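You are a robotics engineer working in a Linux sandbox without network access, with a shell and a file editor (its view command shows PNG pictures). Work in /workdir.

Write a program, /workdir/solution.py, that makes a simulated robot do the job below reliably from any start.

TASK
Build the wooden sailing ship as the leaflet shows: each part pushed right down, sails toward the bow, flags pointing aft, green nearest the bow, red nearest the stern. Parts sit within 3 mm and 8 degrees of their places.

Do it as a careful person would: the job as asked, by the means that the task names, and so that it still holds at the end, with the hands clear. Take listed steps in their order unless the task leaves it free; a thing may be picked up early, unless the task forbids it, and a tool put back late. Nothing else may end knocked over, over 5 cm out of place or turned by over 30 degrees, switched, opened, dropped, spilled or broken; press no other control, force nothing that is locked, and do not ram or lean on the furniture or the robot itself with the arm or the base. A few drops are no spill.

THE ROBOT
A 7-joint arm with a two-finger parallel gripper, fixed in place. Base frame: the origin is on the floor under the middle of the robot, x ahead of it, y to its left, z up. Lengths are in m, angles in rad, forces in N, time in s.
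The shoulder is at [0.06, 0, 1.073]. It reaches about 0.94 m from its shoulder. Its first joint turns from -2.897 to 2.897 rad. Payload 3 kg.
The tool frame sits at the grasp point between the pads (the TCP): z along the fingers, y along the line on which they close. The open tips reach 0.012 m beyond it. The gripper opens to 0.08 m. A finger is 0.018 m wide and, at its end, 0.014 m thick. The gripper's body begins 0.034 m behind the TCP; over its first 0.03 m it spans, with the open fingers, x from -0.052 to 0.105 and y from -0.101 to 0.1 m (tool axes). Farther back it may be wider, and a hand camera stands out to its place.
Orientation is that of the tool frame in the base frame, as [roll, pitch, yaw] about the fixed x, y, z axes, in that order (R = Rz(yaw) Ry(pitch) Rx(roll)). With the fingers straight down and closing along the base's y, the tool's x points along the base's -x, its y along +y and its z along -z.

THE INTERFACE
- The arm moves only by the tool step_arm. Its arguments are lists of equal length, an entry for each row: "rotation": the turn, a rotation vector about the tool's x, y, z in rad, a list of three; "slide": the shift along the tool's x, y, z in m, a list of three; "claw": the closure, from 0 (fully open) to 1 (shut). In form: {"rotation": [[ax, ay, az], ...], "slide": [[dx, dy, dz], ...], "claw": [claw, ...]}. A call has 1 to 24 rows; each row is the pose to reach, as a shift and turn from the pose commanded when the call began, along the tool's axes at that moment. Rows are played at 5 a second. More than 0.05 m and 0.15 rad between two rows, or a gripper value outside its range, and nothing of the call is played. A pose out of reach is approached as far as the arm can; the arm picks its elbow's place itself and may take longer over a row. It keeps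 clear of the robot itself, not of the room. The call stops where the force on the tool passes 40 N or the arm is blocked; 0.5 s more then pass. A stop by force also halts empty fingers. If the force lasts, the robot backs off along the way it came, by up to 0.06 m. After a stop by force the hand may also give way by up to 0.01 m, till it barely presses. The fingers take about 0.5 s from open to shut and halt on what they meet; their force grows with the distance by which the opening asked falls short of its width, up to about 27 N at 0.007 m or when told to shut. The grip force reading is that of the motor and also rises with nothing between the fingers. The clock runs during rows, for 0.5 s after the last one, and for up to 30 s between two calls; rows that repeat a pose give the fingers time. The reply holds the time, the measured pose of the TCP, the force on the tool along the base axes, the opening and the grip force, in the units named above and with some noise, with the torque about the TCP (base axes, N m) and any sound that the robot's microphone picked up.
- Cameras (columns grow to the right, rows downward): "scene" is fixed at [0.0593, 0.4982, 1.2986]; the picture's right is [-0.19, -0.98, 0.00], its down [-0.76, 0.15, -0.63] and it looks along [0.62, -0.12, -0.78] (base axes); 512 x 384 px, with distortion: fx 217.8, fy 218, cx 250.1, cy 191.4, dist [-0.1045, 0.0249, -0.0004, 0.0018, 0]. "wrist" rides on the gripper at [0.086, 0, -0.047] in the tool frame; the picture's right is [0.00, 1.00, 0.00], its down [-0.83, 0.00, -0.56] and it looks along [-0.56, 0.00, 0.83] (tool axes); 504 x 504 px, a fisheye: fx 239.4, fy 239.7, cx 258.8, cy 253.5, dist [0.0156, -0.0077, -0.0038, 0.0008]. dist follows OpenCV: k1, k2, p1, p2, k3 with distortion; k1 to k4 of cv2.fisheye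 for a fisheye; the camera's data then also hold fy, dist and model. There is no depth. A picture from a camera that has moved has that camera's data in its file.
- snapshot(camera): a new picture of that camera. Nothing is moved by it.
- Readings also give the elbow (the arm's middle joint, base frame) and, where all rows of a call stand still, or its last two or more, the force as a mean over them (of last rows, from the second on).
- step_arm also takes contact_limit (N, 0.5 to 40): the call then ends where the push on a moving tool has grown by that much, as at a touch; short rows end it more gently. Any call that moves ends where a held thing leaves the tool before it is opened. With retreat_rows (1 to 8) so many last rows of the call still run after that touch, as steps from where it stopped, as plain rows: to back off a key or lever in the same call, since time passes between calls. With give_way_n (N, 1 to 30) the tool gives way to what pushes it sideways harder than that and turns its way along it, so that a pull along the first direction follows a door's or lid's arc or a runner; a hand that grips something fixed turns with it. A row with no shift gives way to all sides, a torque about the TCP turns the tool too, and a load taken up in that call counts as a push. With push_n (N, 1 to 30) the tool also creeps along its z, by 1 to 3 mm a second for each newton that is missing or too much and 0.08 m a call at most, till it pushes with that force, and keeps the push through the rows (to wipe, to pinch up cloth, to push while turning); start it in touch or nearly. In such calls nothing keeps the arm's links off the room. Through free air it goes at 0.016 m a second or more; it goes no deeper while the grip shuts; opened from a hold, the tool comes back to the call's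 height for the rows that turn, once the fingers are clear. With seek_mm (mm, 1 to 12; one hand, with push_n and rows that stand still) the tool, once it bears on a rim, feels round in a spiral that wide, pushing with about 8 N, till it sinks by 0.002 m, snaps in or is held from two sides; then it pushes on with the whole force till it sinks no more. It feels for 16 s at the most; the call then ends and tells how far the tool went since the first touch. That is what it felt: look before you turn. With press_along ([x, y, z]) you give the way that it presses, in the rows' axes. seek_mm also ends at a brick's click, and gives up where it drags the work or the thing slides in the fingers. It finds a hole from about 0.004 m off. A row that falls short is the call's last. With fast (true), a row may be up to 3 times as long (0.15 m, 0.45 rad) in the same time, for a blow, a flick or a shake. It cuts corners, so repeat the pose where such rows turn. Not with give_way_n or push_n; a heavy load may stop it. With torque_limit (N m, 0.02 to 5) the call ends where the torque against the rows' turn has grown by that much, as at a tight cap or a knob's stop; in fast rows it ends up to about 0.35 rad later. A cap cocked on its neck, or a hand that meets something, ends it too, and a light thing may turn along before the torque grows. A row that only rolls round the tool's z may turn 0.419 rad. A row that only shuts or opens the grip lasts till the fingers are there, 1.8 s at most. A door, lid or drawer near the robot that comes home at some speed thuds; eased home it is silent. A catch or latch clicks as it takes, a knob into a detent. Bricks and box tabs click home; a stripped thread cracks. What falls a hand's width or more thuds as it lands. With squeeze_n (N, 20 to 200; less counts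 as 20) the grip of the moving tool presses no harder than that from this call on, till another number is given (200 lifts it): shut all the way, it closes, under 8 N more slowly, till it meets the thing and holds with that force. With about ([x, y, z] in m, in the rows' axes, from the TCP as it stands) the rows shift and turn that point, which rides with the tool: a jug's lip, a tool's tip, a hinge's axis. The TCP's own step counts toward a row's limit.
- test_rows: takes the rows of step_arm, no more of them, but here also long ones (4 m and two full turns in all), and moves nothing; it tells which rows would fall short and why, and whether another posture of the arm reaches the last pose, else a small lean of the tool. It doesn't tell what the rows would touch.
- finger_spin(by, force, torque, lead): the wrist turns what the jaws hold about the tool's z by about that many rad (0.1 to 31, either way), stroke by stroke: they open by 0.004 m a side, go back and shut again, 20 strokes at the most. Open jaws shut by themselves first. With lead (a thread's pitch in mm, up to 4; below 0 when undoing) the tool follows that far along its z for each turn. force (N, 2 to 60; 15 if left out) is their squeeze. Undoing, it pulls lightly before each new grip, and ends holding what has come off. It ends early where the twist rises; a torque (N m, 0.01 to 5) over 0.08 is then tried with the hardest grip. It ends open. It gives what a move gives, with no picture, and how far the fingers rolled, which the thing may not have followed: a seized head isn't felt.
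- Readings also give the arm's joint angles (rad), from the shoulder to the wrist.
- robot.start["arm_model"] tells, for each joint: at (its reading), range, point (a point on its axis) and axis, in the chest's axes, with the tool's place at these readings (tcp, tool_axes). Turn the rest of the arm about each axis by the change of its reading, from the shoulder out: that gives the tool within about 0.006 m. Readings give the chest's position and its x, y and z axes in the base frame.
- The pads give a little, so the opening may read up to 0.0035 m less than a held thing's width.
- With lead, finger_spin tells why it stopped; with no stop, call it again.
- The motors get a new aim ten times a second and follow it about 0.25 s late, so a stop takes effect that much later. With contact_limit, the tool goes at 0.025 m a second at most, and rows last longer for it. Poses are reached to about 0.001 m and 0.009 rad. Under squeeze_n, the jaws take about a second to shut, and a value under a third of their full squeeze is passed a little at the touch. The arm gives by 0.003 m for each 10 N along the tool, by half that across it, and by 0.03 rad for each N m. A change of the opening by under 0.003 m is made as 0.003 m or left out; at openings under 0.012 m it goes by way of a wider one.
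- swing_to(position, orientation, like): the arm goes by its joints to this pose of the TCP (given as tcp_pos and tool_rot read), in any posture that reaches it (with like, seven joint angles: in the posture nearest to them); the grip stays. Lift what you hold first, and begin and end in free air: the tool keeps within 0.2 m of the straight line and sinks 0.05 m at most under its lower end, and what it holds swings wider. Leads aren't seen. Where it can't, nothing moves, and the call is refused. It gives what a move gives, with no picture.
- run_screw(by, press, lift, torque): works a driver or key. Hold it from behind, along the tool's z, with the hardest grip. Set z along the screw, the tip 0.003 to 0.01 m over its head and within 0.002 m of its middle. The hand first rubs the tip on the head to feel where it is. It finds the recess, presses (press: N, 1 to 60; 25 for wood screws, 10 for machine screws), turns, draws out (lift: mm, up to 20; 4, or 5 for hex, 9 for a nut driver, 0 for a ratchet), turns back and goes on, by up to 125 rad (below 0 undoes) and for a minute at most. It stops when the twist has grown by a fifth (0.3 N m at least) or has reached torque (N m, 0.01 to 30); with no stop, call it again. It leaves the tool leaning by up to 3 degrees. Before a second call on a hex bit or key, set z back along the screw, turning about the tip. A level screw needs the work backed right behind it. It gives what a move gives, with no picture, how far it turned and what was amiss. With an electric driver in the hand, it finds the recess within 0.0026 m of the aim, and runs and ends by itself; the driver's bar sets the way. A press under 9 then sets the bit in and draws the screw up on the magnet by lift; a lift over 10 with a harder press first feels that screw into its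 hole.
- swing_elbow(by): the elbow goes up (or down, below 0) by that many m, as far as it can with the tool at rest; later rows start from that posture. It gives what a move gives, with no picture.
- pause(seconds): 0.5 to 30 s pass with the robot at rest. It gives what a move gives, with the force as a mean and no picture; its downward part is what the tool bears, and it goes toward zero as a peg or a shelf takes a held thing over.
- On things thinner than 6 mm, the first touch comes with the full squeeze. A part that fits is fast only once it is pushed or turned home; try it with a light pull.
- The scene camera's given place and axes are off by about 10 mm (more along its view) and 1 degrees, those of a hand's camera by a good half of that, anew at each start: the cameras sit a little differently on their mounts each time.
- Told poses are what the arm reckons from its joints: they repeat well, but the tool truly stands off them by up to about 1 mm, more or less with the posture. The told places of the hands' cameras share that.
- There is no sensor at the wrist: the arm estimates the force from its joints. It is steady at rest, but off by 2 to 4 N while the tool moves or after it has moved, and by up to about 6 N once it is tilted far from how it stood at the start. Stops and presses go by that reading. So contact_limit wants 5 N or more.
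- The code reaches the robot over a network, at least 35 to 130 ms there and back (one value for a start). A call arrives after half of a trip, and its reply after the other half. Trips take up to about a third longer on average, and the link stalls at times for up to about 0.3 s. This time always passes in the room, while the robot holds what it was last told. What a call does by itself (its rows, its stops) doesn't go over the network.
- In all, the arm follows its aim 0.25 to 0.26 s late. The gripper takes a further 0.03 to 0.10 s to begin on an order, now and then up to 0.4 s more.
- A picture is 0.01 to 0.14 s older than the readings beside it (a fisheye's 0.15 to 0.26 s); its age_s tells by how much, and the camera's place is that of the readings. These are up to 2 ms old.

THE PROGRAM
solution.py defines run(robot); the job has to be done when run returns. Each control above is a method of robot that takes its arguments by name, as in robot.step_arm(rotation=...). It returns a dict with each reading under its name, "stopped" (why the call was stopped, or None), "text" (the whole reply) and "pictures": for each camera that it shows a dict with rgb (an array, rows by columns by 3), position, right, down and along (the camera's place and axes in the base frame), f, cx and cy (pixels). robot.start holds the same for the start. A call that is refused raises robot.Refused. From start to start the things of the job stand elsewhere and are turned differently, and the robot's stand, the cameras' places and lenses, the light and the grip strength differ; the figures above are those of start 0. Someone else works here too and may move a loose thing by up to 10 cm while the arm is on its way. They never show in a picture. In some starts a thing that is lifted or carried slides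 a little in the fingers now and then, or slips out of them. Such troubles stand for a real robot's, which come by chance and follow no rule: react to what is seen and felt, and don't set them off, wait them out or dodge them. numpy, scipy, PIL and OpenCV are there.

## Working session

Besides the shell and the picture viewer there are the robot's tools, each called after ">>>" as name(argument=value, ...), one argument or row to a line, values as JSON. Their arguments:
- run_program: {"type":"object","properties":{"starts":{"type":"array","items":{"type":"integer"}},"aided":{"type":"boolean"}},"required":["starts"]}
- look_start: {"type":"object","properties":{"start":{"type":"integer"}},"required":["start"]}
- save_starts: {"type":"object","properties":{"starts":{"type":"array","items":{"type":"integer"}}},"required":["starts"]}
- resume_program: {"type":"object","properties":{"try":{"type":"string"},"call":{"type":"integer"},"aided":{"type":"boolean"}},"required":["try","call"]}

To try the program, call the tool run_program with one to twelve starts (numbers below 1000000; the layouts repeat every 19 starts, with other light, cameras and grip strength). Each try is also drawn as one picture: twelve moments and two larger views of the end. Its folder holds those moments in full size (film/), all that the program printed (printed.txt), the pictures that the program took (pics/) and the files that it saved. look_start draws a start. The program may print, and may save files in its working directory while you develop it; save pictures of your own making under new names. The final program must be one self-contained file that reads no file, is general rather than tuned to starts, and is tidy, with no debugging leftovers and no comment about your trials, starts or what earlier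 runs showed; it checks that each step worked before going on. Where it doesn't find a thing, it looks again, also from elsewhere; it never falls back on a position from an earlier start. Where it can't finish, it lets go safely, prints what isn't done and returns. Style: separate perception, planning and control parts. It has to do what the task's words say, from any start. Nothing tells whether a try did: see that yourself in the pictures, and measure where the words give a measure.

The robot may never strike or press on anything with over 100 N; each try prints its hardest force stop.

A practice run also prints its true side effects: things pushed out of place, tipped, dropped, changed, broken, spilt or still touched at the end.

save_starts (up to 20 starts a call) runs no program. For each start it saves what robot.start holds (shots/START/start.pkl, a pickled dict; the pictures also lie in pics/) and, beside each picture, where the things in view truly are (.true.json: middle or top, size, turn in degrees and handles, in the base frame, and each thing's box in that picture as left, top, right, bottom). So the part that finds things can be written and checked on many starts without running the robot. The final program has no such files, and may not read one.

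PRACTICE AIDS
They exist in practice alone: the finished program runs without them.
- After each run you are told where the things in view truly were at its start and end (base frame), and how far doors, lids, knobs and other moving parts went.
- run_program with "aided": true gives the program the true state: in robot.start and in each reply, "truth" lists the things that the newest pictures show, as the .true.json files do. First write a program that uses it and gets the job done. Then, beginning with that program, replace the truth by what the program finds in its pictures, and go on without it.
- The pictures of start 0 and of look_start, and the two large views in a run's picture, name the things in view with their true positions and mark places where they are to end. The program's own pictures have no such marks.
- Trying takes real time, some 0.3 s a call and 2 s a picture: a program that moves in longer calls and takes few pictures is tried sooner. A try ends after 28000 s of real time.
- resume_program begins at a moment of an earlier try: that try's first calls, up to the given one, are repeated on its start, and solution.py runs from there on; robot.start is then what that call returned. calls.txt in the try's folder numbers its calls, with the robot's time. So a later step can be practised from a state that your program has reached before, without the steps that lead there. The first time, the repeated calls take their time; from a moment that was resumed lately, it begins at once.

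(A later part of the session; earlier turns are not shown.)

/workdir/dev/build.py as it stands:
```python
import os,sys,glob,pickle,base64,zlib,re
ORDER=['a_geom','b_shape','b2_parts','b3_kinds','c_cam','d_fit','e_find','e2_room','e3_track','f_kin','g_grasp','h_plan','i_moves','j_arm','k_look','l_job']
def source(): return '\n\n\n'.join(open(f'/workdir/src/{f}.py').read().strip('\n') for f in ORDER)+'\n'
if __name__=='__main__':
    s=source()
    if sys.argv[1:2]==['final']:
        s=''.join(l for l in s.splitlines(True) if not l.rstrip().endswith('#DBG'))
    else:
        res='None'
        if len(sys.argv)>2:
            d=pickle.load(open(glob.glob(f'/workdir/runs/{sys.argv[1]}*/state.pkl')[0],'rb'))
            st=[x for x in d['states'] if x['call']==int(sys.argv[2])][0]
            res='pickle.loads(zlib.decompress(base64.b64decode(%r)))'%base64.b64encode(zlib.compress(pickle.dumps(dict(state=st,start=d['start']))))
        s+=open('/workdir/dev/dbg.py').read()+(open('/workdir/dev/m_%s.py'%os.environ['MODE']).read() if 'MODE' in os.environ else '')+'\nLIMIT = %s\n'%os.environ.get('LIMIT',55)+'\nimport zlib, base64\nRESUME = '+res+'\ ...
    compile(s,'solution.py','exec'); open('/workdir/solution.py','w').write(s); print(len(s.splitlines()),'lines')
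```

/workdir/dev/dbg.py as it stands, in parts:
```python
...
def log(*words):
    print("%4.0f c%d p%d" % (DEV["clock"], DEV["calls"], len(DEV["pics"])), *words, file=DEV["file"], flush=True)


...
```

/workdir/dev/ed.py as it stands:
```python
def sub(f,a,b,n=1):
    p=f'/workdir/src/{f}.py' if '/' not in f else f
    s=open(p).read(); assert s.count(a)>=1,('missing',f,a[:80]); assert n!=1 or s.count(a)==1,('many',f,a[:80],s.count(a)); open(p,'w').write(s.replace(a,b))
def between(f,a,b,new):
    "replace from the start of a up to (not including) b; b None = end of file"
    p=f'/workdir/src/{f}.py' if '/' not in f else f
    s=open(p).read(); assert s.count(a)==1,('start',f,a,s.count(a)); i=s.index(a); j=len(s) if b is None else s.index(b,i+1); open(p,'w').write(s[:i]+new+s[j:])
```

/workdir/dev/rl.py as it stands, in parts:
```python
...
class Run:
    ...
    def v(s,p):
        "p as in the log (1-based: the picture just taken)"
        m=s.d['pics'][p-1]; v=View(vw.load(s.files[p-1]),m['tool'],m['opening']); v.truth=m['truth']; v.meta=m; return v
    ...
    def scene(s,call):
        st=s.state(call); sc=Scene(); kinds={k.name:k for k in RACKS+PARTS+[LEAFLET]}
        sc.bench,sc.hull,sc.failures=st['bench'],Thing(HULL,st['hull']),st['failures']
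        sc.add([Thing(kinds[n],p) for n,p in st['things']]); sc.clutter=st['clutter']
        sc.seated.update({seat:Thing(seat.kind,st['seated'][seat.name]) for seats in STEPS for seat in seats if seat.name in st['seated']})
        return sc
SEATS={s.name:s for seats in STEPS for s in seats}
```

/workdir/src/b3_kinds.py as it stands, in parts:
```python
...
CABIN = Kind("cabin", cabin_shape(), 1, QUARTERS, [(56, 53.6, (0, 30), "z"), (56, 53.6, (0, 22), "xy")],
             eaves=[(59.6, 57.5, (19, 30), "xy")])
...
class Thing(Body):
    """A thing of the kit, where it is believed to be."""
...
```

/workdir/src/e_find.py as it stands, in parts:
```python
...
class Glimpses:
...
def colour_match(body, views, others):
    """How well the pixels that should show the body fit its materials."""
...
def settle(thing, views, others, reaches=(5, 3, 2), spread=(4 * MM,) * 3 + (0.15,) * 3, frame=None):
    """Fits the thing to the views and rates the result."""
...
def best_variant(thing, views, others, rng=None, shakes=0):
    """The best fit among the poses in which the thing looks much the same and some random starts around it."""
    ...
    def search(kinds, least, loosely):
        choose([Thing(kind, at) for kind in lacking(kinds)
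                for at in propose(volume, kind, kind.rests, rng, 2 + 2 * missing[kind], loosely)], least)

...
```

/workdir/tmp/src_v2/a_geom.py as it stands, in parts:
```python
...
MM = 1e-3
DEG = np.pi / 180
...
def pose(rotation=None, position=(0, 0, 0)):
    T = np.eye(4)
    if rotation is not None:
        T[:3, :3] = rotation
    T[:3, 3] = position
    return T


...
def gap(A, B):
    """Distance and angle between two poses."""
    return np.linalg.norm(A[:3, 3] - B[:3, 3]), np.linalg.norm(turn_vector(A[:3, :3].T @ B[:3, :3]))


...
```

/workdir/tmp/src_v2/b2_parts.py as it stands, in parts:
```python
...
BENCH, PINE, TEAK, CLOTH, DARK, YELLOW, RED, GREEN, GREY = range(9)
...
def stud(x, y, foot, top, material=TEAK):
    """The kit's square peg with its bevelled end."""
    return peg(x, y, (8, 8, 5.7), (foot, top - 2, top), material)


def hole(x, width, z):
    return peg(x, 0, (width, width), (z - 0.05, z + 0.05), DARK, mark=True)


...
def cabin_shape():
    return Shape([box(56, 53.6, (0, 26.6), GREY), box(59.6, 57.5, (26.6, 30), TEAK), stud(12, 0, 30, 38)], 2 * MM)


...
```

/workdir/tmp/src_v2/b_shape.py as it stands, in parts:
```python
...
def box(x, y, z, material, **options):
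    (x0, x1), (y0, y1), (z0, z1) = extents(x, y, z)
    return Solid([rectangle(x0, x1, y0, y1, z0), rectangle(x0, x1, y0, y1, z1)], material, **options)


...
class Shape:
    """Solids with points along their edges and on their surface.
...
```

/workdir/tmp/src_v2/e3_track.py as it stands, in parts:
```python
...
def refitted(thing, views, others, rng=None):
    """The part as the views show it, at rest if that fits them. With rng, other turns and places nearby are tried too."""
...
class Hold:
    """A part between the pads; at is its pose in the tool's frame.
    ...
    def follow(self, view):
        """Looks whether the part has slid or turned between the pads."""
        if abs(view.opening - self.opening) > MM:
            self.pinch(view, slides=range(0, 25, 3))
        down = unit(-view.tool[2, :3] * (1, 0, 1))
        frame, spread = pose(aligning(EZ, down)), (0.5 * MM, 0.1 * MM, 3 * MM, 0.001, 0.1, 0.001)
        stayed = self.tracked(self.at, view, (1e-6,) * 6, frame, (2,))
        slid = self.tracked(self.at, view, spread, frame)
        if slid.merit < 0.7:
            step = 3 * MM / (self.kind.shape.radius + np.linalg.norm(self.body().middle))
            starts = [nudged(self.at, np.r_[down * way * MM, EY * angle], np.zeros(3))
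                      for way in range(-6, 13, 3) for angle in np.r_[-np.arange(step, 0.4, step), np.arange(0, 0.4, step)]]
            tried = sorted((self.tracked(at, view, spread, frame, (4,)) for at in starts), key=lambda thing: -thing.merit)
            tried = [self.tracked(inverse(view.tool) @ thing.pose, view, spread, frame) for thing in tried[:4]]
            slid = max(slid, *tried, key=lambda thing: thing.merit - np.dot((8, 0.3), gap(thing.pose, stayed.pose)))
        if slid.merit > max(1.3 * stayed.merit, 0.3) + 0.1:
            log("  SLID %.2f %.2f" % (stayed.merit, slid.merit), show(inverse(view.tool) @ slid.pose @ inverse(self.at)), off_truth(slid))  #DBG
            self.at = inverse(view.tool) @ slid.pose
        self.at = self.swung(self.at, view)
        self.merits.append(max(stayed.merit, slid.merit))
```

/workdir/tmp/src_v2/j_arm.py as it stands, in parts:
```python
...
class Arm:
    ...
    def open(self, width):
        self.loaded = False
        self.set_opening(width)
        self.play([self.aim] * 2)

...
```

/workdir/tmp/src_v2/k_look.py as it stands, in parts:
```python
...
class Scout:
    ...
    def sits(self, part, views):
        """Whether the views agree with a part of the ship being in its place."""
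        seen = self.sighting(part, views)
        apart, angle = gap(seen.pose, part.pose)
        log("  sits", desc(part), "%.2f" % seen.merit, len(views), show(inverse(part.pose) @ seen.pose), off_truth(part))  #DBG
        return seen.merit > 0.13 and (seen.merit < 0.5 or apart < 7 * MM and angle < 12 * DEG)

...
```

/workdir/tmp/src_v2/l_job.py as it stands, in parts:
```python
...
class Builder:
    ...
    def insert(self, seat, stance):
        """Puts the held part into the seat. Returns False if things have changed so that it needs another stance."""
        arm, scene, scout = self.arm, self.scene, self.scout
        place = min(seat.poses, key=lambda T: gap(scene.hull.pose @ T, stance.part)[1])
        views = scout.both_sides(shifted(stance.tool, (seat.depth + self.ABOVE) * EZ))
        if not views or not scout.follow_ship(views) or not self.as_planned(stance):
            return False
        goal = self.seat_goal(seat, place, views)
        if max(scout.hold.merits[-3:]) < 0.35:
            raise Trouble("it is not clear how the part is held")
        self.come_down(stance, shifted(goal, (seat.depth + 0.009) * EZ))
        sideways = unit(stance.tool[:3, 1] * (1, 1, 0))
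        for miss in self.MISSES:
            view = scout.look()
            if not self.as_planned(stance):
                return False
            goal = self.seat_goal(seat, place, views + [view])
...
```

View /workdir/tmp/v.png

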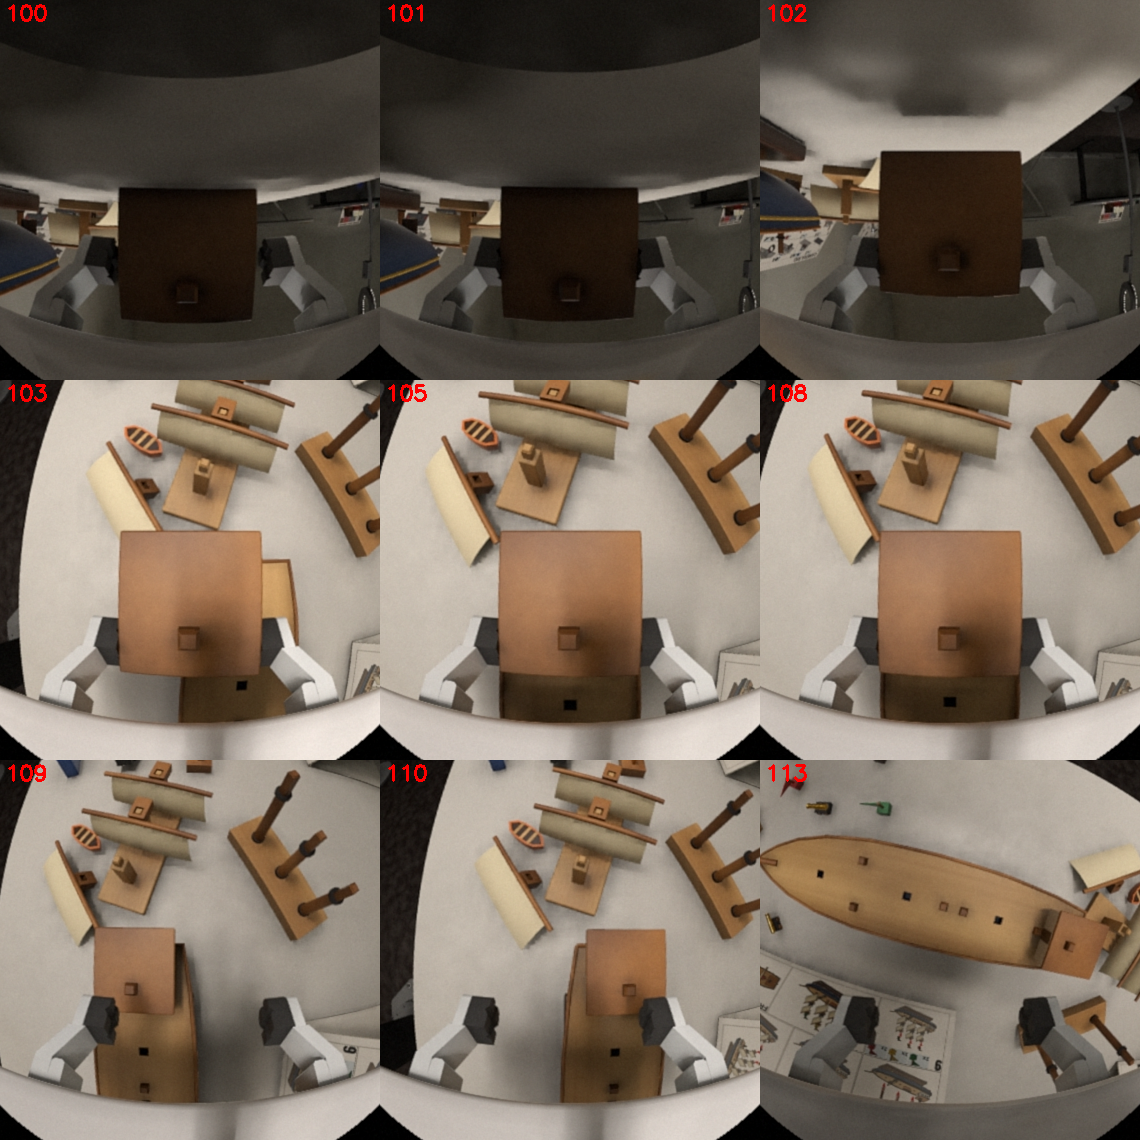

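```bash
cd /workdir; grep -h "SLID" runs/0[23]*/log.txt | awk '{print $5,$6,$7,$8,$9,$10,$11}' | tail -40 | cut -c1-60 | paste - - ; cat > tmp/sits2.py <<'E'
import sys; sys.path.insert(0,'/workdir/dev')
from rl import *
import re,time
rng=np.random.default_rng(0)
def cases(run,start):
    r=Run(run,start); last=None
    for l in open(r.dir+'/log.txt'):
        m=re.search(r'c(\d+) p(\d+) +SEATED (.*)',l)
        if m: last=m[3].strip()
        m=re.search(r'c(\d+) p(\d+) +sits ([a-z ]+?)( a-?\d+ r-?\d+)?@\S+ (\d\.\d\d) 2',l)
        if m and last and float(m[5])<0.5:
            c,p=int(m[1]),int(m[2]); st=[x for x in r.states if x['call']>=c][0]; sc=r.scene(st['call'])
            if SEATS[last] in sc.seated: yield last,sc,[r.v(p-1),r.v(p)]
        if m: last=None
for run,start in [(37,253)]+[(34,s) for s in range(229,238)]:
    for name,sc,vs in cases(run,start):
        part=sc.seated[SEATS[name]]; oth=[t for t in sc.things if t is not part]
        a=settle(Thing(part.kind,part.pose),vs,oth,(5,3,2),(2*MM,)*3+(0.05,)*3)
        b=settle(Thing(part.kind,a.pose),vs,oth,(12,8,5,3,2),(6*MM,)*3+(0.15,)*3)
        c=best_variant(a,vs,oth,rng,8)
        print(start,name[:16].ljust(16),*['| %.2f %4.1f %3.0f'%(t.merit,gap(t.pose,part.pose)[0]/MM,gap(t.pose,part.pose)[1]/DEG) for t in (a,b,c)])
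E
python tmp/sits2.py
```

```text
0.22 0.66 [-0.1 -0.0 -1.7|0.0 -2.1 -0.0]	0.12 0.82 [-0.8 -0.0 2.2|-0.0 0.7 -0.0]
0.59 0.94 [1.1 -0.1 6.7|0.0 0.2 -0.0]	0.42 0.78 [0.9 -0.0 -2.4|0.0 -2.0 -0.0]
0.59 0.90 [-1.1 -0.0 -3.2|-0.0 4.8 0.0]	0.33 0.55 [-0.4 0.0 2.3|-0.1 -2.3 -0.0]
0.20 0.66 [-1.1 0.0 3.9|-0.0 11.0 0.0]	0.36 0.74 [-0.1 -0.1 -0.8|0.0 -2.6 0.0]
0.40 0.73 [-0.0 -0.0 -0.2|0.0 -3.6 0.0]	0.10 0.41 [-1.1 0.0 12.6|-0.0 -5.0 0.0]
0.09 0.42 [0.1 0.0 -5.3|-0.0 -1.7 0.0]	0.13 0.69 [-1.6 -0.0 2.9|0.0 0.7 -0.0]
0.19 0.88 [-1.0 0.0 3.0|0.1 -5.3 -0.1]	0.37 0.76 [1.7 0.2 2.5|-0.1 0.2 0.1]
0.18 0.83 [2.5 -0.1 5.4|0.1 -2.9 -0.1]	0.15 0.83 [-0.3 0.0 3.2|-0.0 0.1 0.0]
0.35 0.85 [-0.1 0.0 0.7|0.0 -0.0 0.0]	0.16 0.45 [-0.8 0.0 2.3|0.0 -9.6 -0.0]
0.20 0.41 [-0.5 0.0 1.1|0.0 -5.1 -0.0]	0.16 0.86 [0.5 0.0 1.2|0.0 -3.0 -0.1]
0.09 0.77 [2.8 -0.0 5.0|0.1 -2.5 -0.1]	0.40 0.74 [-1.7 -0.1 1.3|0.1 1.7 0.1]
0.18 0.83 [-0.1 -0.0 1.8|0.0 -2.3 -0.0]	0.42 0.82 [0.0 0.0 -0.2|-0.0 -1.5 0.0]
0.39 0.70 [-0.1 0.0 0.5|-0.0 6.5 0.0]	0.15 0.87 [-1.3 0.0 3.7|-0.0 -1.0 0.0]
0.24 0.86 [0.4 0.0 2.2|-0.0 -2.8 0.0]	0.12 0.72 [0.3 0.1 1.6|-0.0 3.3 -0.0]
0.47 0.72 [0.2 0.0 -0.7|-0.0 -0.4 0.0]	0.45 0.70 [-0.6 0.0 -3.8|0.0 16.5 0.0]
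0.43 0.88 [0.2 -0.0 -0.8|0.0 -3.9 0.0]	0.21 0.88 [0.4 0.0 1.3|-0.2 -2.7 0.2]
0.17 0.86 [0.3 -0.1 3.1|0.1 -3.2 -0.1]	0.31 0.77 [-0.7 0.0 2.7|-0.0 -0.0 0.0]
0.50 0.75 [0.5 -0.0 -2.6|0.0 -0.1 0.0]	0.12 0.87 [-0.3 0.0 1.4|-0.2 -3.9 0.1]
0.21 0.91 [0.6 -0.1 1.4|-0.1 -1.8 0.1]	0.27 0.72 [-0.5 -0.0 0.4|0.0 -8.9 -0.0]
0.32 0.82 [-0.3 -0.0 1.7|0.0 1.7 -0.0]	0.25 0.81 [-1.0 0.0 2.4|-0.1 -2.9 0.1]
253 cabin            | 0.31  7.7   2 | 0.35  8.0   2 | 0.38 10.8   1
229 helm             | 0.48  1.4   2 | 0.49  1.4   3 | 0.48  1.4   2
230 helm             | 0.35  2.0   4 | 0.35  2.1   4 | 0.36  1.9   4
231 large sail at th | 0.49  1.6   1 | 0.50  2.8   2 | 0.54  0.7   0
231 topmast at the s | 0.48  0.9   1 | 0.49  0.9   3 | 0.50  0.9   4
232 lifeboat         | 0.49  5.6   3 | 0.51  7.0   8 | 0.52  6.9  11
232 helm             | 0.39  0.6   2 | 0.39  0.6   2 | 0.40  0.6   2
232 cannon to starbo | 0.48  2.0   1 | 0.48  2.0   1 | 0.48  2.0   1
232 cannon to port   | 0.47  0.4   1 | 0.47  0.5   1 | 0.47  0.5   1
232 small sail at th | 0.49  1.1   0 | 0.49  1.1   0 | 0.49  1.1   0
232 red flag         | 0.49  1.4   2 | 0.47  2.9   3 | 0.50  1.4   4
233 helm             | 0.47  1.0   2 | 0.43  1.2   5 | 0.47  1.1   3
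234 helm             | 0.34  1.5   2 | 0.25  9.8  20 | 0.35  1.7   2
235 helm             | 0.34  1.4   3 | 0.28  9.2  21 | 0.35  1.1   2
236 helm             | 0.34  0.7   1 | 0.36  0.7   4 | 0.34  0.8   2
236 small sail at th | 0.49  1.2   1 | 0.50  1.2   1 | 0.50  1.2   1
237 helm             | 0.34  0.8   2 | 0.34  0.8   2 | 0.37  0.8   4
237 small sail in th | 0.27  1.1   3 | 0.76  3.5   0 | 0.76  3.5   0
```

```bash
cd /workdir; cat > tmp/held.py <<'E'
import glob,re,collections,numpy as np
d=collections.defaultdict(list)
for f in glob.glob('/workdir/runs/03[0-7]_*/log.txt')+glob.glob('/workdir/runs/02[5-9]_*/log.txt'):
    ms=[];k=None;done=False
    for l in open(f):
        m=re.search(r'MOVE ([a-z ]+?)( a-?\d+ r-?\d+)?@',l)
        if m: k=m[1]; ms=[]; done=False
        m=re.search(r' held (\d\.\d\d)',l)
        if m: ms.append(float(m[1]))
        if 'base' in l and not done: done=True; d[k].append((max(ms[-2:]),f.split('/')[3][:12],l.split()[1]))
for k,v in d.items(): v.sort(); print(k,len(v),v[:4])
E
python tmp/held.py
python - <<'E'
import sys; sys.path.insert(0,'/workdir/dev')
from ed import *
sub('e3_track','for way in range(-6, 13, 3) for angle','for way in range(-6, 22, 3) for angle')
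sub('k_look','''        """Whether the views agree with a part of the ship being in its place."""''','''        """Whether the views agree with a part of the ship being in its place; the cabin always shows plainly there."""''')
sub('k_look','return seen.merit > 0.13 and (seen.merit','return seen.merit > (0.4 if part.kind is CABIN else 0.13) and (seen.merit')
sub('b2_parts','''    return Shape([box(56, 53.6, (0, 26.6), GREY), box(59.6, 57.5, (26.6, 30), TEAK), stud(12, 0, 30, 38)], 2 * MM)''',
'''    sockets = [hole(x, 8.2, 0) for x in (-16, 16)]
    return Shape([box(56, 53.6, (0, 26.6), GREY), box(59.6, 57.5, (26.6, 30), TEAK), stud(12, 0, 30, 38), *sockets], 2 * MM)''')
E
cat > tmp/c253b.py <<'E'
import sys; sys.path.insert(0,'/workdir/dev')
from rl import *
import time
rng=np.random.default_rng(0)
np.set_printoptions(precision=2,suppress=True,linewidth=200)
r=Run(37,253); sc=r.scene(232); t=[t for t in sc.loose if t.kind is CABIN][0]; oth=[x for x in sc.things if x is not t]
t=refitted(t,[r.v(p) for p in (97,98,99,100)],oth,rng)
h=Hold(t,r.v(100),r.v(101),oth)
for p in (102,103,104):
    a=h.at; t0=time.time(); h.follow(r.v(p)); print(p,h.merits[-1],(h.at-a)[:3,3]/MM,gap(h.at,a)[1]/DEG,time.time()-t0)
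for run,s,c,ps in ((37,258,226,(98,99)),(37,258,244,(106,107)),(37,258,262,(114,115)),(37,258,339,(148,149)),(37,253,151,(65,66)),(37,253,160,(69,70)),(37,253,187,(81,)),(37,256,186,(76,77)),(37,259,156,(67,68)),(36,248,147,(64,))):
    r=Run(run,s); sc=r.scene(c); t=[t for t in sc.loose if t.kind is CABIN][0]; oth=[x for x in sc.things if x is not t]; vs=[r.v(p) for p in ps]
    x=refitted(t,vs,oth,rng); u=settle(Thing(CABIN,t.pose),vs,oth)
    print(s,c,'%.2f colour %.2f'%(u.merit,colour_match(u,vs,oth)),'| %.2f'%x.merit,x.pose[2,:3],'%.1f %.0f'%(gap(x.pose,t.pose)[0]/MM,gap(x.pose,t.pose)[1]/DEG))
E
python tmp/c253b.py
```

```text
cabin 54 [(0.4, '037_start253', 'c253'), (0.73, '027_start179', 'c84'), (0.77, '030_start107', 'c85'), (0.77, '030_start220', 'c86')]
helm 48 [(0.76, '027_start181', 'c191'), (0.77, '030_start218', 'c183'), (0.79, '034_start235', 'c224'), (0.8, '030_start217', 'c161')]
lifeboat 48 [(0.78, '029_start216', 'c117'), (0.79, '026_start155', 'c224'), (0.8, '034_start235', 'c189'), (0.83, '026_start169', 'c196')]
cannon 79 [(0.71, '030_start220', 'c220'), (0.71, '034_start231', 'c358'), (0.73, '030_start218', 'c258'), (0.74, '034_start232', 'c306')]
short mast 118 [(0.8, '027_start177', 'c449'), (0.8, '030_start222', 'c365'), (0.85, '030_start181', 'c414'), (0.85, '033_start228', 'c84')]
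long mast 62 [(0.77, '027_start177', 'c374'), (0.8, '034_start229', 'c362'), (0.82, '034_start237', 'c346'), (0.83, '027_start185', 'c376')]
large sail 117 [(0.72, '030_start129', 'c645'), (0.77, '026_start155', 'c495'), (0.77, '030_start181', 'c494'), (0.78, '026_start169', 'c652')]
topmast 113 [(0.73, '030_start220', 'c691'), (0.78, '034_start229', 'c759'), (0.79, '034_start231', 'c708'), (0.8, '026_start155', 'c661')]
small sail 97 [(0.67, '026_start155', 'c769'), (0.7, '034_start231', 'c816'), (0.71, '027_start176', 'c821'), (0.74, '026_start167', 'c1084')]
green flag 32 [(0.76, '034_start235', 'c919'), (0.8, '027_start176', 'c940'), (0.8, '030_start181', 'c882'), (0.82, '027_start177', 'c937')]
yellow flag 32 [(0.8, '030_start222', 'c909'), (0.8, '034_start236', 'c924'), (0.82, '027_start176', 'c901'), (0.84, '034_start233', 'c797')]
red flag 33 [(0.6, '034_start232', 'c890'), (0.76, '030_start181', 'c949'), (0.78, '026_start156', 'c862'), (0.86, '027_start179', 'c895')]Traceback (most recent call last):
  File "/workdir/tmp/c253b.py", line 8, in <module>
    h=Hold(t,r.v(100),r.v(101),oth)
  File "/workdir/src/e3_track.py", line 67, in __init__
    self.pinch(shut_view, others)
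    ~~~~~~~~~~^^^^^^^^^^^^^^^^^^^
  File "/workdir/src/e3_track.py", line 131, in pinch
    log("  pinch %.2f open %.1f" % (best.merit, self.opening / MM), len(seen), show(inverse(view.tool) @ best.pose @ inverse(self.at)))  #DBG
    ^^^
NameError: name 'log' is not defined. Did you mean: 'og'?
```

```bash
cd /workdir; python - <<'E'
import sys; sys.path.insert(0,'/workdir/dev')
from ed import *
sub('l_job','if max(scout.hold.merits[-3:]) < 0.35:','if max(scout.hold.merits[-3:]) < 0.5:')
E
cat dev/common.py | head -30; sed -i 's/^import time$/import time, common\nfor n in ("log","show","off_truth"): setattr(common,n,lambda *a: "")/' tmp/c253b.py; python tmp/c253b.py
```

```text
import pickle,glob,sys,time,json
sys.path.insert(0,'/workdir/dev')
for f in ['a_geom','b_shape','b2_parts','b3_kinds','c_cam','d_fit','e_find','e2_room','e3_track','f_kin','g_grasp','h_plan','i_moves']:
    if glob.glob(f'/workdir/src/{f}.py'): exec(compile(open(f'/workdir/src/{f}.py').read(),f'/workdir/src/{f}.py','exec'))
import view as vw
CAM=pose(Rotation.from_matrix(np.array([[0,1,0],[-0.8275,0,-0.5615],[-0.5615,0,0.8275]]).T).as_matrix(),(0.086,0,-0.047))
def loadv(run,start):
    d=pickle.load(open(f'/workdir/runs/{run:03d}_start{start}/views.pkl','rb')); out=[]
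    for x in d['views']:
        v=View(x['pic'],x['tool'],x['opening']); v.tag=x['tag']; v.truth=x.get('truth'); v.joints=x['joints']; out.append(v)
    return out
def loadp(run):
    out=[]
    for p in vw.pics(run)[1:]:
        v=View(p,None,0.08); v.tool=v.told@inverse(CAM); out.append(v)
    return out
def truths(V):
    seen={}
    for v in V:
        for t in v.truth or []: seen[(t['name'],tuple(t['centre']))]=t
    return list(seen.values())
def ortho(v,T,w,h,res):
    a,b=np.meshgrid((np.arange(int(w/res))+.5)*res-w/2,h/2-(np.arange(int(h/res))+.5)*res)
    uv=v.project(apply(T,np.stack([a,b,0*a],-1))).astype(np.float32)
    return cv2.remap(v.rgb,uv,None,cv2.INTER_CUBIC)
def crop(v,c,size,n,pts=(),up=EZ):
    """pinhole crop looking at c; pts: list of (points,color)"""
    e=v.camera[:3,3]; a=unit(c-e); r=unit(np.cross(a,up if abs(a@up)<0.995 else v.camera[:3,1])); u=np.cross(r,a)
    im=vw.bright(ortho(v,pose(np.array([r,u,-a]).T,c),size,size,size/n*0.9999)).copy(); D=np.linalg.norm(c-e)
    for P,col in pts:
102 0.6205064957089248 [13.11  0.19  8.22] 1.6502483652343714 0.40158581733703613
103 0.6623031903401997 [0. 0. 0.] 0.0 0.47925448417663574
104 0.5976103837923619 [0. 0. 0.] 0.0 0.6581258773803711
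258 226 0.54 colour 0.47 | 0.54 [-0.22 -0.01 -0.98] 0.3 2
258 244 0.52 colour 0.47 | 0.53 [-0.22 -0.01 -0.97] 0.3 1
258 262 0.46 colour 0.33 | 0.53 [-0.23 -0.01 -0.97] 0.5 180
258 339 0.49 colour 0.39 | 0.47 [ 0.2   0.   -0.98] 0.1 0
253 151 0.62 colour 0.60 | 0.62 [ 0.25  0.   -0.97] 0.3 3
253 160 0.57 colour 0.57 | 0.57 [ 0.26  0.   -0.97] 1.3 3
253 187 0.66 colour 0.56 | 0.71 [ 0.2  -0.   -0.98] 1.1 180
256 186 0.51 colour 0.36 | 0.54 [-0.19  0.   -0.98] 0.6 180
259 156 0.59 colour 0.57 | 0.60 [ 0.2   0.   -0.98] 0.3 0
248 147 0.57 colour 0.48 | 0.57 [ 0.2  -0.   -0.98] 0.4 0
```

```bash
cd /workdir; cat runs/035_start243/printed.txt; grep -n -i -B4 -A3 "40\b.* N\|force on the tool" runs/035_start243/calls.txt | cut -c1-220 | head -30; sed -n 1,5p runs/035_start243/calls.txt | cut -c1-200; cat src/j_arm.py
```

```text
The ship is built.
1 1.7 s step_arm
2 1.8 s snapshot
3 4.5 s step_arm
4 4.6 s snapshot
5 7.4 s step_arm


# =============================================================================
# Control: the arm
# =============================================================================

class Trouble(Exception):
    """Something did not go as planned."""


class FellShort(Trouble):
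    """The arm did not come to where it was sent."""


class Stuck(Exception):
    """The job cannot be finished."""


class Arm:
    """Moves the tool. Rows count from the commanded pose, which is therefore kept track of as aim."""

    FULL_OPENING = 0.08
    FAST, STEADY, GENTLE, SLOW = 0.045, 0.02, 0.01, 0.005  # lengths of rows

    def __init__(self, robot):
        self.robot = robot
        self.read(robot.start)
        self.aim, self.closure = self.tool, 1 - min(self.opening / self.FULL_OPENING, 1)
        self.mount = inverse(self.tool) @ camera_pose(robot.start["pictures"]["wrist"])
        self.loaded = False

    def read(self, reply):
        self.tool = pose(Rotation.from_euler("xyz", reply["tool_rot"]).as_matrix(), reply["tcp_pos"])
        self.joints, self.opening = np.array(reply["joint angles"]), reply["gripper_width"]
        self.force = np.linalg.norm(reply["force"])
        self.reply = reply  #DBG

    def order(self, control, **arguments):
        try:
            reply = control(**arguments)
        except self.robot.Refused as refusal:
            raise Trouble("the robot refused a move") from refusal
        self.read(reply)
        sound(reply)  #DBG
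        return reply

    def play(self, poses, **options):
        """Goes through the poses; tells whether it came to the last one without being stopped."""
        for first in range(0, len(poses), 20):
            some = np.array(poses[first:first + 20])
            rows = inverse(self.aim) @ some
            reply = self.order(self.robot.step_arm, rotation=turn_vector(rows[:, :3, :3]).tolist(), slide=rows[:, :3, 3].tolist(),
                               claw=[self.closure] * len(rows), **options)
            if reply["stopped"] and "as much as was asked" not in reply["stopped"]: log("STOP", reply["stopped"], show(self.tool))  #DBG
            short = "out of reach" in reply["text"]
            self.aim = self.tool if reply["stopped"] or short else some[-1]
            if self.loaded and self.empty:
                self.loaded = False
                raise Trouble("the part slipped out of the fingers")
            if short and self.misses(10 * MM, poses[-1]):
                raise FellShort("the arm fell short")
            if reply["stopped"] or short:
                return not reply["stopped"]
        return True

    @property
    def empty(self):
        return self.opening < 0.4 * MM

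    def rows(self, poses, step):
        """Evenly spaced rows from the commanded pose through these poses."""
        poses = [self.aim, *poses]
        times = np.cumsum([0] + [max(apart / step, angle / 0.135) + 1e-6 for apart, angle in map(gap, poses, poses[1:])])
        places = np.interp(np.linspace(0, times[-1], int(times[-1]) + 2)[1:], times, np.arange(len(poses)))
        return [between(poses[k], poses[k + 1], place - k) for place in places for k in [min(int(place), len(poses) - 2)]]

    def follow(self, poses, step):
        """Moves through free air along the poses and comes to rest."""
        if not self.play(self.rows(poses, step) + [poses[-1]] * (2 if step > self.STEADY else 1)):
            raise Trouble("the arm was stopped on its way")
        if self.misses(3 * MM) and self.force > 10:
            log("BLOCKED", show(inverse(self.aim) @ self.tool), self.joints, self.reply["force"])  #DBG
            self.play(self.rows([shifted(self.tool, 0.02 * EZ)], self.GENTLE))
            raise Trouble("the hand met something")
        if self.misses(6 * MM):
            log("  lag", show(inverse(self.aim) @ self.tool))  #DBG
            self.play([self.aim] * 3)
        if self.misses(3 * MM):
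            if self.misses(5 * MM): log("SHORT", show(inverse(self.aim) @ self.tool), self.joints, self.reply["force"])  #DBG
            far, self.aim = self.misses(10 * MM), self.tool
            if far:
                raise FellShort("the arm fell short")

    def misses(self, limit, goal=None):
        apart, angle = gap(self.aim if goal is None else goal, self.tool)
        return max(apart, 0.12 * angle) > limit

    def corrected(self, goal):
        """The pose to command so that the tool truly comes to a goal nearby."""
        return goal @ inverse(self.tool) @ self.aim

    def move(self, goal, step=STEADY):
        self.follow([self.corrected(goal)], step)

    def feel(self, poses, force, step=SLOW):
        """Moves slowly through the poses, but stops where it meets this force; tells whether it came to the last."""
        return self.play(self.rows([self.corrected(at) for at in poses], step), contact_limit=force)

    def creep(self, goal):
        """Moves in among things, where it should touch nothing."""
        if not self.feel([goal], 9, self.STEADY) and gap(self.tool, goal)[0] > 2 * MM:
            log("TOUCH", show(inverse(goal) @ self.tool), self.joints, self.reply["force"])  #DBG
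            self.move(shifted(self.tool, 0.01 * EZ), self.GENTLE)
            raise Trouble("something is in the way")

    def ease_off(self):
        """Stops pushing."""
        self.play([self.tool] * 2)

    def set_opening(self, width):
        """The fingers go to this width with the next move."""
        self.closure = 1 - min(width / self.FULL_OPENING, 1)

    def open(self, width):
        self.loaded = False
        self.set_opening(width)
        self.play([self.aim] * 2)

    def shut(self):
        self.set_opening(0)
        self.play([self.aim] * 3)

    def raise_elbow(self):
        self.order(self.robot.swing_elbow, by=0.2)
        self.aim = self.tool

    def look(self):
        reply = self.robot.snapshot(camera="wrist")
        picture = reply["pictures"]["wrist"]
        self.tool = camera_pose(picture) @ inverse(self.mount)
        keep(self, reply)  #DBG
        return View(picture, self.tool, self.opening)
```

```bash
cd /workdir; grep -v "s step_arm$\|s snapshot$" runs/035_start243/calls.txt | cut -c1-200 | sort -k5 | awk '{$1="";$2="";print}' | sort | uniq -c | sort -rn | head; grep -n -i "force" runs/035_start243/calls.txt | head -3 | cut -c1-250; grep -rh "STOP" runs/03[04]_*/log.txt | cut -c1-150 | head -20
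```

```text
      4   s swing_elbow
 778 c544 p178 STOP stopped in row 13: the held thing left the tool; the commanded pose is now the measured one [284.6 541.0 828.1|-69.2 162.2 2.7]
 909 c617 p200 STOP stopped in row 5: the held thing left the tool; the commanded pose is now the measured one [500.9 178.5 904.8|-5.0 179.4 -1.6]
 658 c520 p173 STOP stopped in row 7: the held thing left the tool; the commanded pose is now the measured one [171.8 535.4 948.1|102.8 -134.9 -58.7]
1041 c791 p260 STOP stopped in row 5: the held thing left the tool; the commanded pose is now the measured one [443.5 358.7 962.3|-169.2 61.4 0.5]
 312 c219 p82 STOP stopped in row 8: the held thing left the tool; the commanded pose is now the measured one [435.3 400.3 860.1|-172.0 -47.4 -12.1]
1201 c874 p284 STOP stopped in row 4: the held thing left the tool; the commanded pose is now the measured one [658.7 308.7 890.8|148.9 46.0 -27.8]
1356 c981 p320 STOP stopped in row 6: the held thing left the tool; the commanded pose is now the measured one [416.8 371.9 996.5|-102.1 140.2 13.0]
 452 c305 p102 STOP stopped in row 3: the force on the tool passed its limit at 40 N (the readings are from after the stop); the commanded pose is now
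```

```bash
cd /workdir; python dev/build.py final && python tmp/lint.py; diff tmp/final_v2.py solution.py; awk 'length>135' solution.py | wc -l; awk '{ if (length>m) m=length } END {print m}' solution.py tmp/final_v2.py
```

```text
2998 lines
once ['__len__', 'run']
attr never read set()
326c326,327
<     return Shape([box(56, 53.6, (0, 26.6), GREY), box(59.6, 57.5, (26.6, 30), TEAK), stud(12, 0, 30, 38)], 2 * MM)
---
>     sockets = [hole(x, 8.2, 0) for x in (-16, 16)]
>     return Shape([box(56, 53.6, (0, 26.6), GREY), box(59.6, 57.5, (26.6, 30), TEAK), stud(12, 0, 30, 38), *sockets], 2 * MM)
426a428
>     eaves: such boxes at its top, which are to be taken from the top's side only.
433c435
<     def __init__(self, name, shape, count, alike=(), pinches=(), ends=(), flaps=(), centre=None, slots=None):
---
>     def __init__(self, name, shape, count, alike=(), pinches=(), ends=(), flaps=(), centre=None, slots=None, eaves=()):
435c437
<         self.pinches, self.ends, self.flaps, self.slots = pinches, ends, flaps, slots
---
>         self.pinches, self.eaves, self.ends, self.flaps, self.slots = [*eaves, *pinches], eaves, ends, flaps, slots
468c470,471
< CABIN = Kind("cabin", cabin_shape(), 1, QUARTERS, [(59.6, 57.5, (19, 30), "xy"), (56, 53.6, (0, 30), "z")])
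---
> CABIN = Kind("cabin", cabin_shape(), 1, QUARTERS, [(56, 53.6, (0, 30), "z"), (56, 53.6, (0, 22), "xy")],
>              eaves=[(59.6, 57.5, (19, 30), "xy")])
797c800
<         self.counts = np.ceil(np.subtract(high, low) / self.CELL).astype(int)
---
>         self.counts, self.screens = np.ceil(np.subtract(high, low) / self.CELL).astype(int), screens
843a847,854
>     def likeness(self, shape, poses, count):
>         """How well the volume shows the shape at each of the poses, going by about count probes of either sort."""
>         points, materials = probes(shape, count)
>         groups = (materials[:, None] == np.unique(materials)).astype(np.float32)
>         crowded, *each = (self.look_up(poses, points, materials) @ (groups / groups.sum(0) / 255)).T
>         sunk = BENCH_Z - (poses[:, 2, :3] @ shape.outmost.T).min(1) - poses[:, 2, 3]
>         return np.exp(np.log(np.add(each, 0.02)).mean(0)) * abs(1 - crowded) ** 1.5 * np.clip(1.5 - sunk / (6 * MM), 0.05, 1)
> 
866,872c877,914
< def likeness(volume, shape, poses, count):
<     """How well the volume shows the shape at each of the poses."""
<     points, materials = probes(shape, count)
<     groups = (materials[:, None] == np.unique(materials)).astype(np.float32)
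<     crowded, *each = (volume.look_up(poses, points, materials) @ (groups / groups.sum(0) / 255)).T
<     sunk = BENCH_Z - (poses[:, 2, :3] @ shape.outmost.T).min(1) - poses[:, 2, 3]
<     return np.exp(np.log(np.add(each, 0.02)).mean(0)) * abs(1 - crowded) ** 1.5 * np.clip(1.5 - sunk / (6 * MM), 0.05, 1)
---
> class Glimpses:
>     """Stands in for a volume where the cabin has fallen over: its walls pass for the bench, so the volume lacks it."""
> 
>     def __init__(self, volume, views, known):
>         nx, ny, _ = volume.counts
>         self.cells = apply(volume.frame, np.mgrid[:nx:2, :ny:2, :46].reshape(3, -1).T).astype(np.float32)
>         screens = volume.screens + [thing for thing in known if thing.kind is not HULL]
>         self.sights = [(view, view.mask & ~view.covered_by(screens), self.cues(view)) for view in views]
> 
>     @staticmethod
>     def cues(view):
>         """For each pixel, how well it fits the roof, a wall and an edge."""
>         logs = np.log(view.smooth.sum(2) + 20)
>         edges = np.hypot(*np.gradient(logs))
>         edges = cv2.GaussianBlur(cv2.dilate(np.clip(edges / 0.04 - 0.3, 0, 1), np.ones((2, 2))), (0, 0), 1.5)
>         return np.dstack([view.materials[..., TEAK], 255 - view.materials[..., [PINE, TEAK]].max(2), 255 * edges]).astype(np.uint8)
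> 
>     def cells_with(self, material, _):
>         votes = sum((clear & (view.materials[..., material] > 128))[view.index(self.cells)].astype(np.uint8)
>                     for view, clear, _ in self.sights)
>         return self.cells[votes > 1]
> 
>     def likeness(self, shape, poses, count):
>         picks = np.concatenate([np.flatnonzero(shape.skin_materials == m)[:share * count // 4] for m, share in ((TEAK, 3), (GREY, 1))])
>         edges = np.random.default_rng(0).permutation(len(shape.edge_points))[:count]
>         points = np.r_[shape.skin_points[picks], shape.edge_points[edges]]
>         normals = np.r_[shape.skin_normals[picks], unit(shape.edge_left + shape.edge_right)[edges]]
>         cue = np.r_[shape.skin_materials[picks] == GREY, np.full(len(edges), 2)].astype(int)
>         groups, found = (cue[:, None] == np.arange(3)).astype(np.float32), []
>         for some in np.array_split(poses, len(poses) * len(points) // 200000 + 1):
>             places, total, weight = spread_over(some, points), 0, count / 20
>             for view, clear, cues in self.sights:
>                 rays = unit(((view.eye - some[:, None, :3, 3]) @ some[:, :3, :3])[:, 0] - shape.middle)
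>                 at = view.index(places)
>                 seen = clear[at] * np.clip(rays @ normals.T + (cue == 2) / 2 - 0.1, 0, 0.5)
>                 total, weight = total + (seen * cues[(*at, cue)]) @ groups / 255, weight + seen @ groups
>             found.append(np.prod(total / weight, 1))
>         return np.concatenate(found) ** 0.5
910c952
<     scores = likeness(volume, shape, poses, 30)
---
>     scores = volume.likeness(shape, poses, 30)
920c962
<         scores = likeness(volume, shape, poses, 80 if step > 3 else 200)
---
>         scores = volume.likeness(shape, poses, 80 if step > 3 else 200)
1076a1119,1123
>     if missing[CABIN]:
>         glimpses = Glimpses(volume, views, known + found)
>         for loosely in (False, True):
>             choose([Thing(kind, at) for kind in lacking([CABIN]) for rests in by_tilt(kind.rests)
>                     for at in propose(glimpses, kind, rests, rng, 4, loosely)], 0.46)
1354c1401
<                       for way in range(-6, 13, 3) for angle in np.r_[-np.arange(step, 0.4, step), np.arange(0, 0.4, step)]]
---
>                       for way in range(-6, 22, 3) for angle in np.r_[-np.arange(step, 0.4, step), np.arange(0, 0.4, step)]]
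1520,1521c1567,1569
<     for pinches, least in ((kind.pinches, -2), (kind.flaps, 0.94)):
<         for (block, axis), angle in itertools.product(blocks(pinches), np.arange(0, 360, 9)):
---
>     for pinch in (*kind.pinches, *kind.flaps):
>         least, most = 0.94 if pinch in kind.flaps else -2, -0.4 if pinch in kind.eaves else 2
>         for (block, axis), angle in itertools.product(blocks([pinch]), np.arange(0, 360, 9)):
1523c1571
<             rows += pad_places(kind.shape, block, axis, R) if R[2, 2] > least else []
---
>             rows += pad_places(kind.shape, block, axis, R) if least < R[2, 2] < most else []
2547c2595
<         """Whether the views agree with a part of the ship being in its place."""
---
>         """Whether the views agree with a part of the ship being in its place; the cabin always shows plainly there."""
2550c2598
<         return seen.merit > 0.13 and (seen.merit < 0.5 or apart < 7 * MM and angle < 12 * DEG)
---
>         return seen.merit > (0.4 if part.kind is CABIN else 0.13) and (seen.merit < 0.5 or apart < 7 * MM and angle < 12 * DEG)
2900c2948
<         if max(scout.hold.merits[-3:]) < 0.35:
---
>         if max(scout.hold.merits[-3:]) < 0.5:
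0
135
```

```bash
cd /workdir && cp solution.py tmp/final_v3.py && rm -rf tmp/src_v3 && cp -r src tmp/src_v3 && wc solution.py && grep -c DBG solution.py; python tmp/lint.py; python -c "import solution; print('ok')"
```

```text
  2998  18744 153479 solution.py
0
once ['__len__', 'run']
attr never read set()
ok
```

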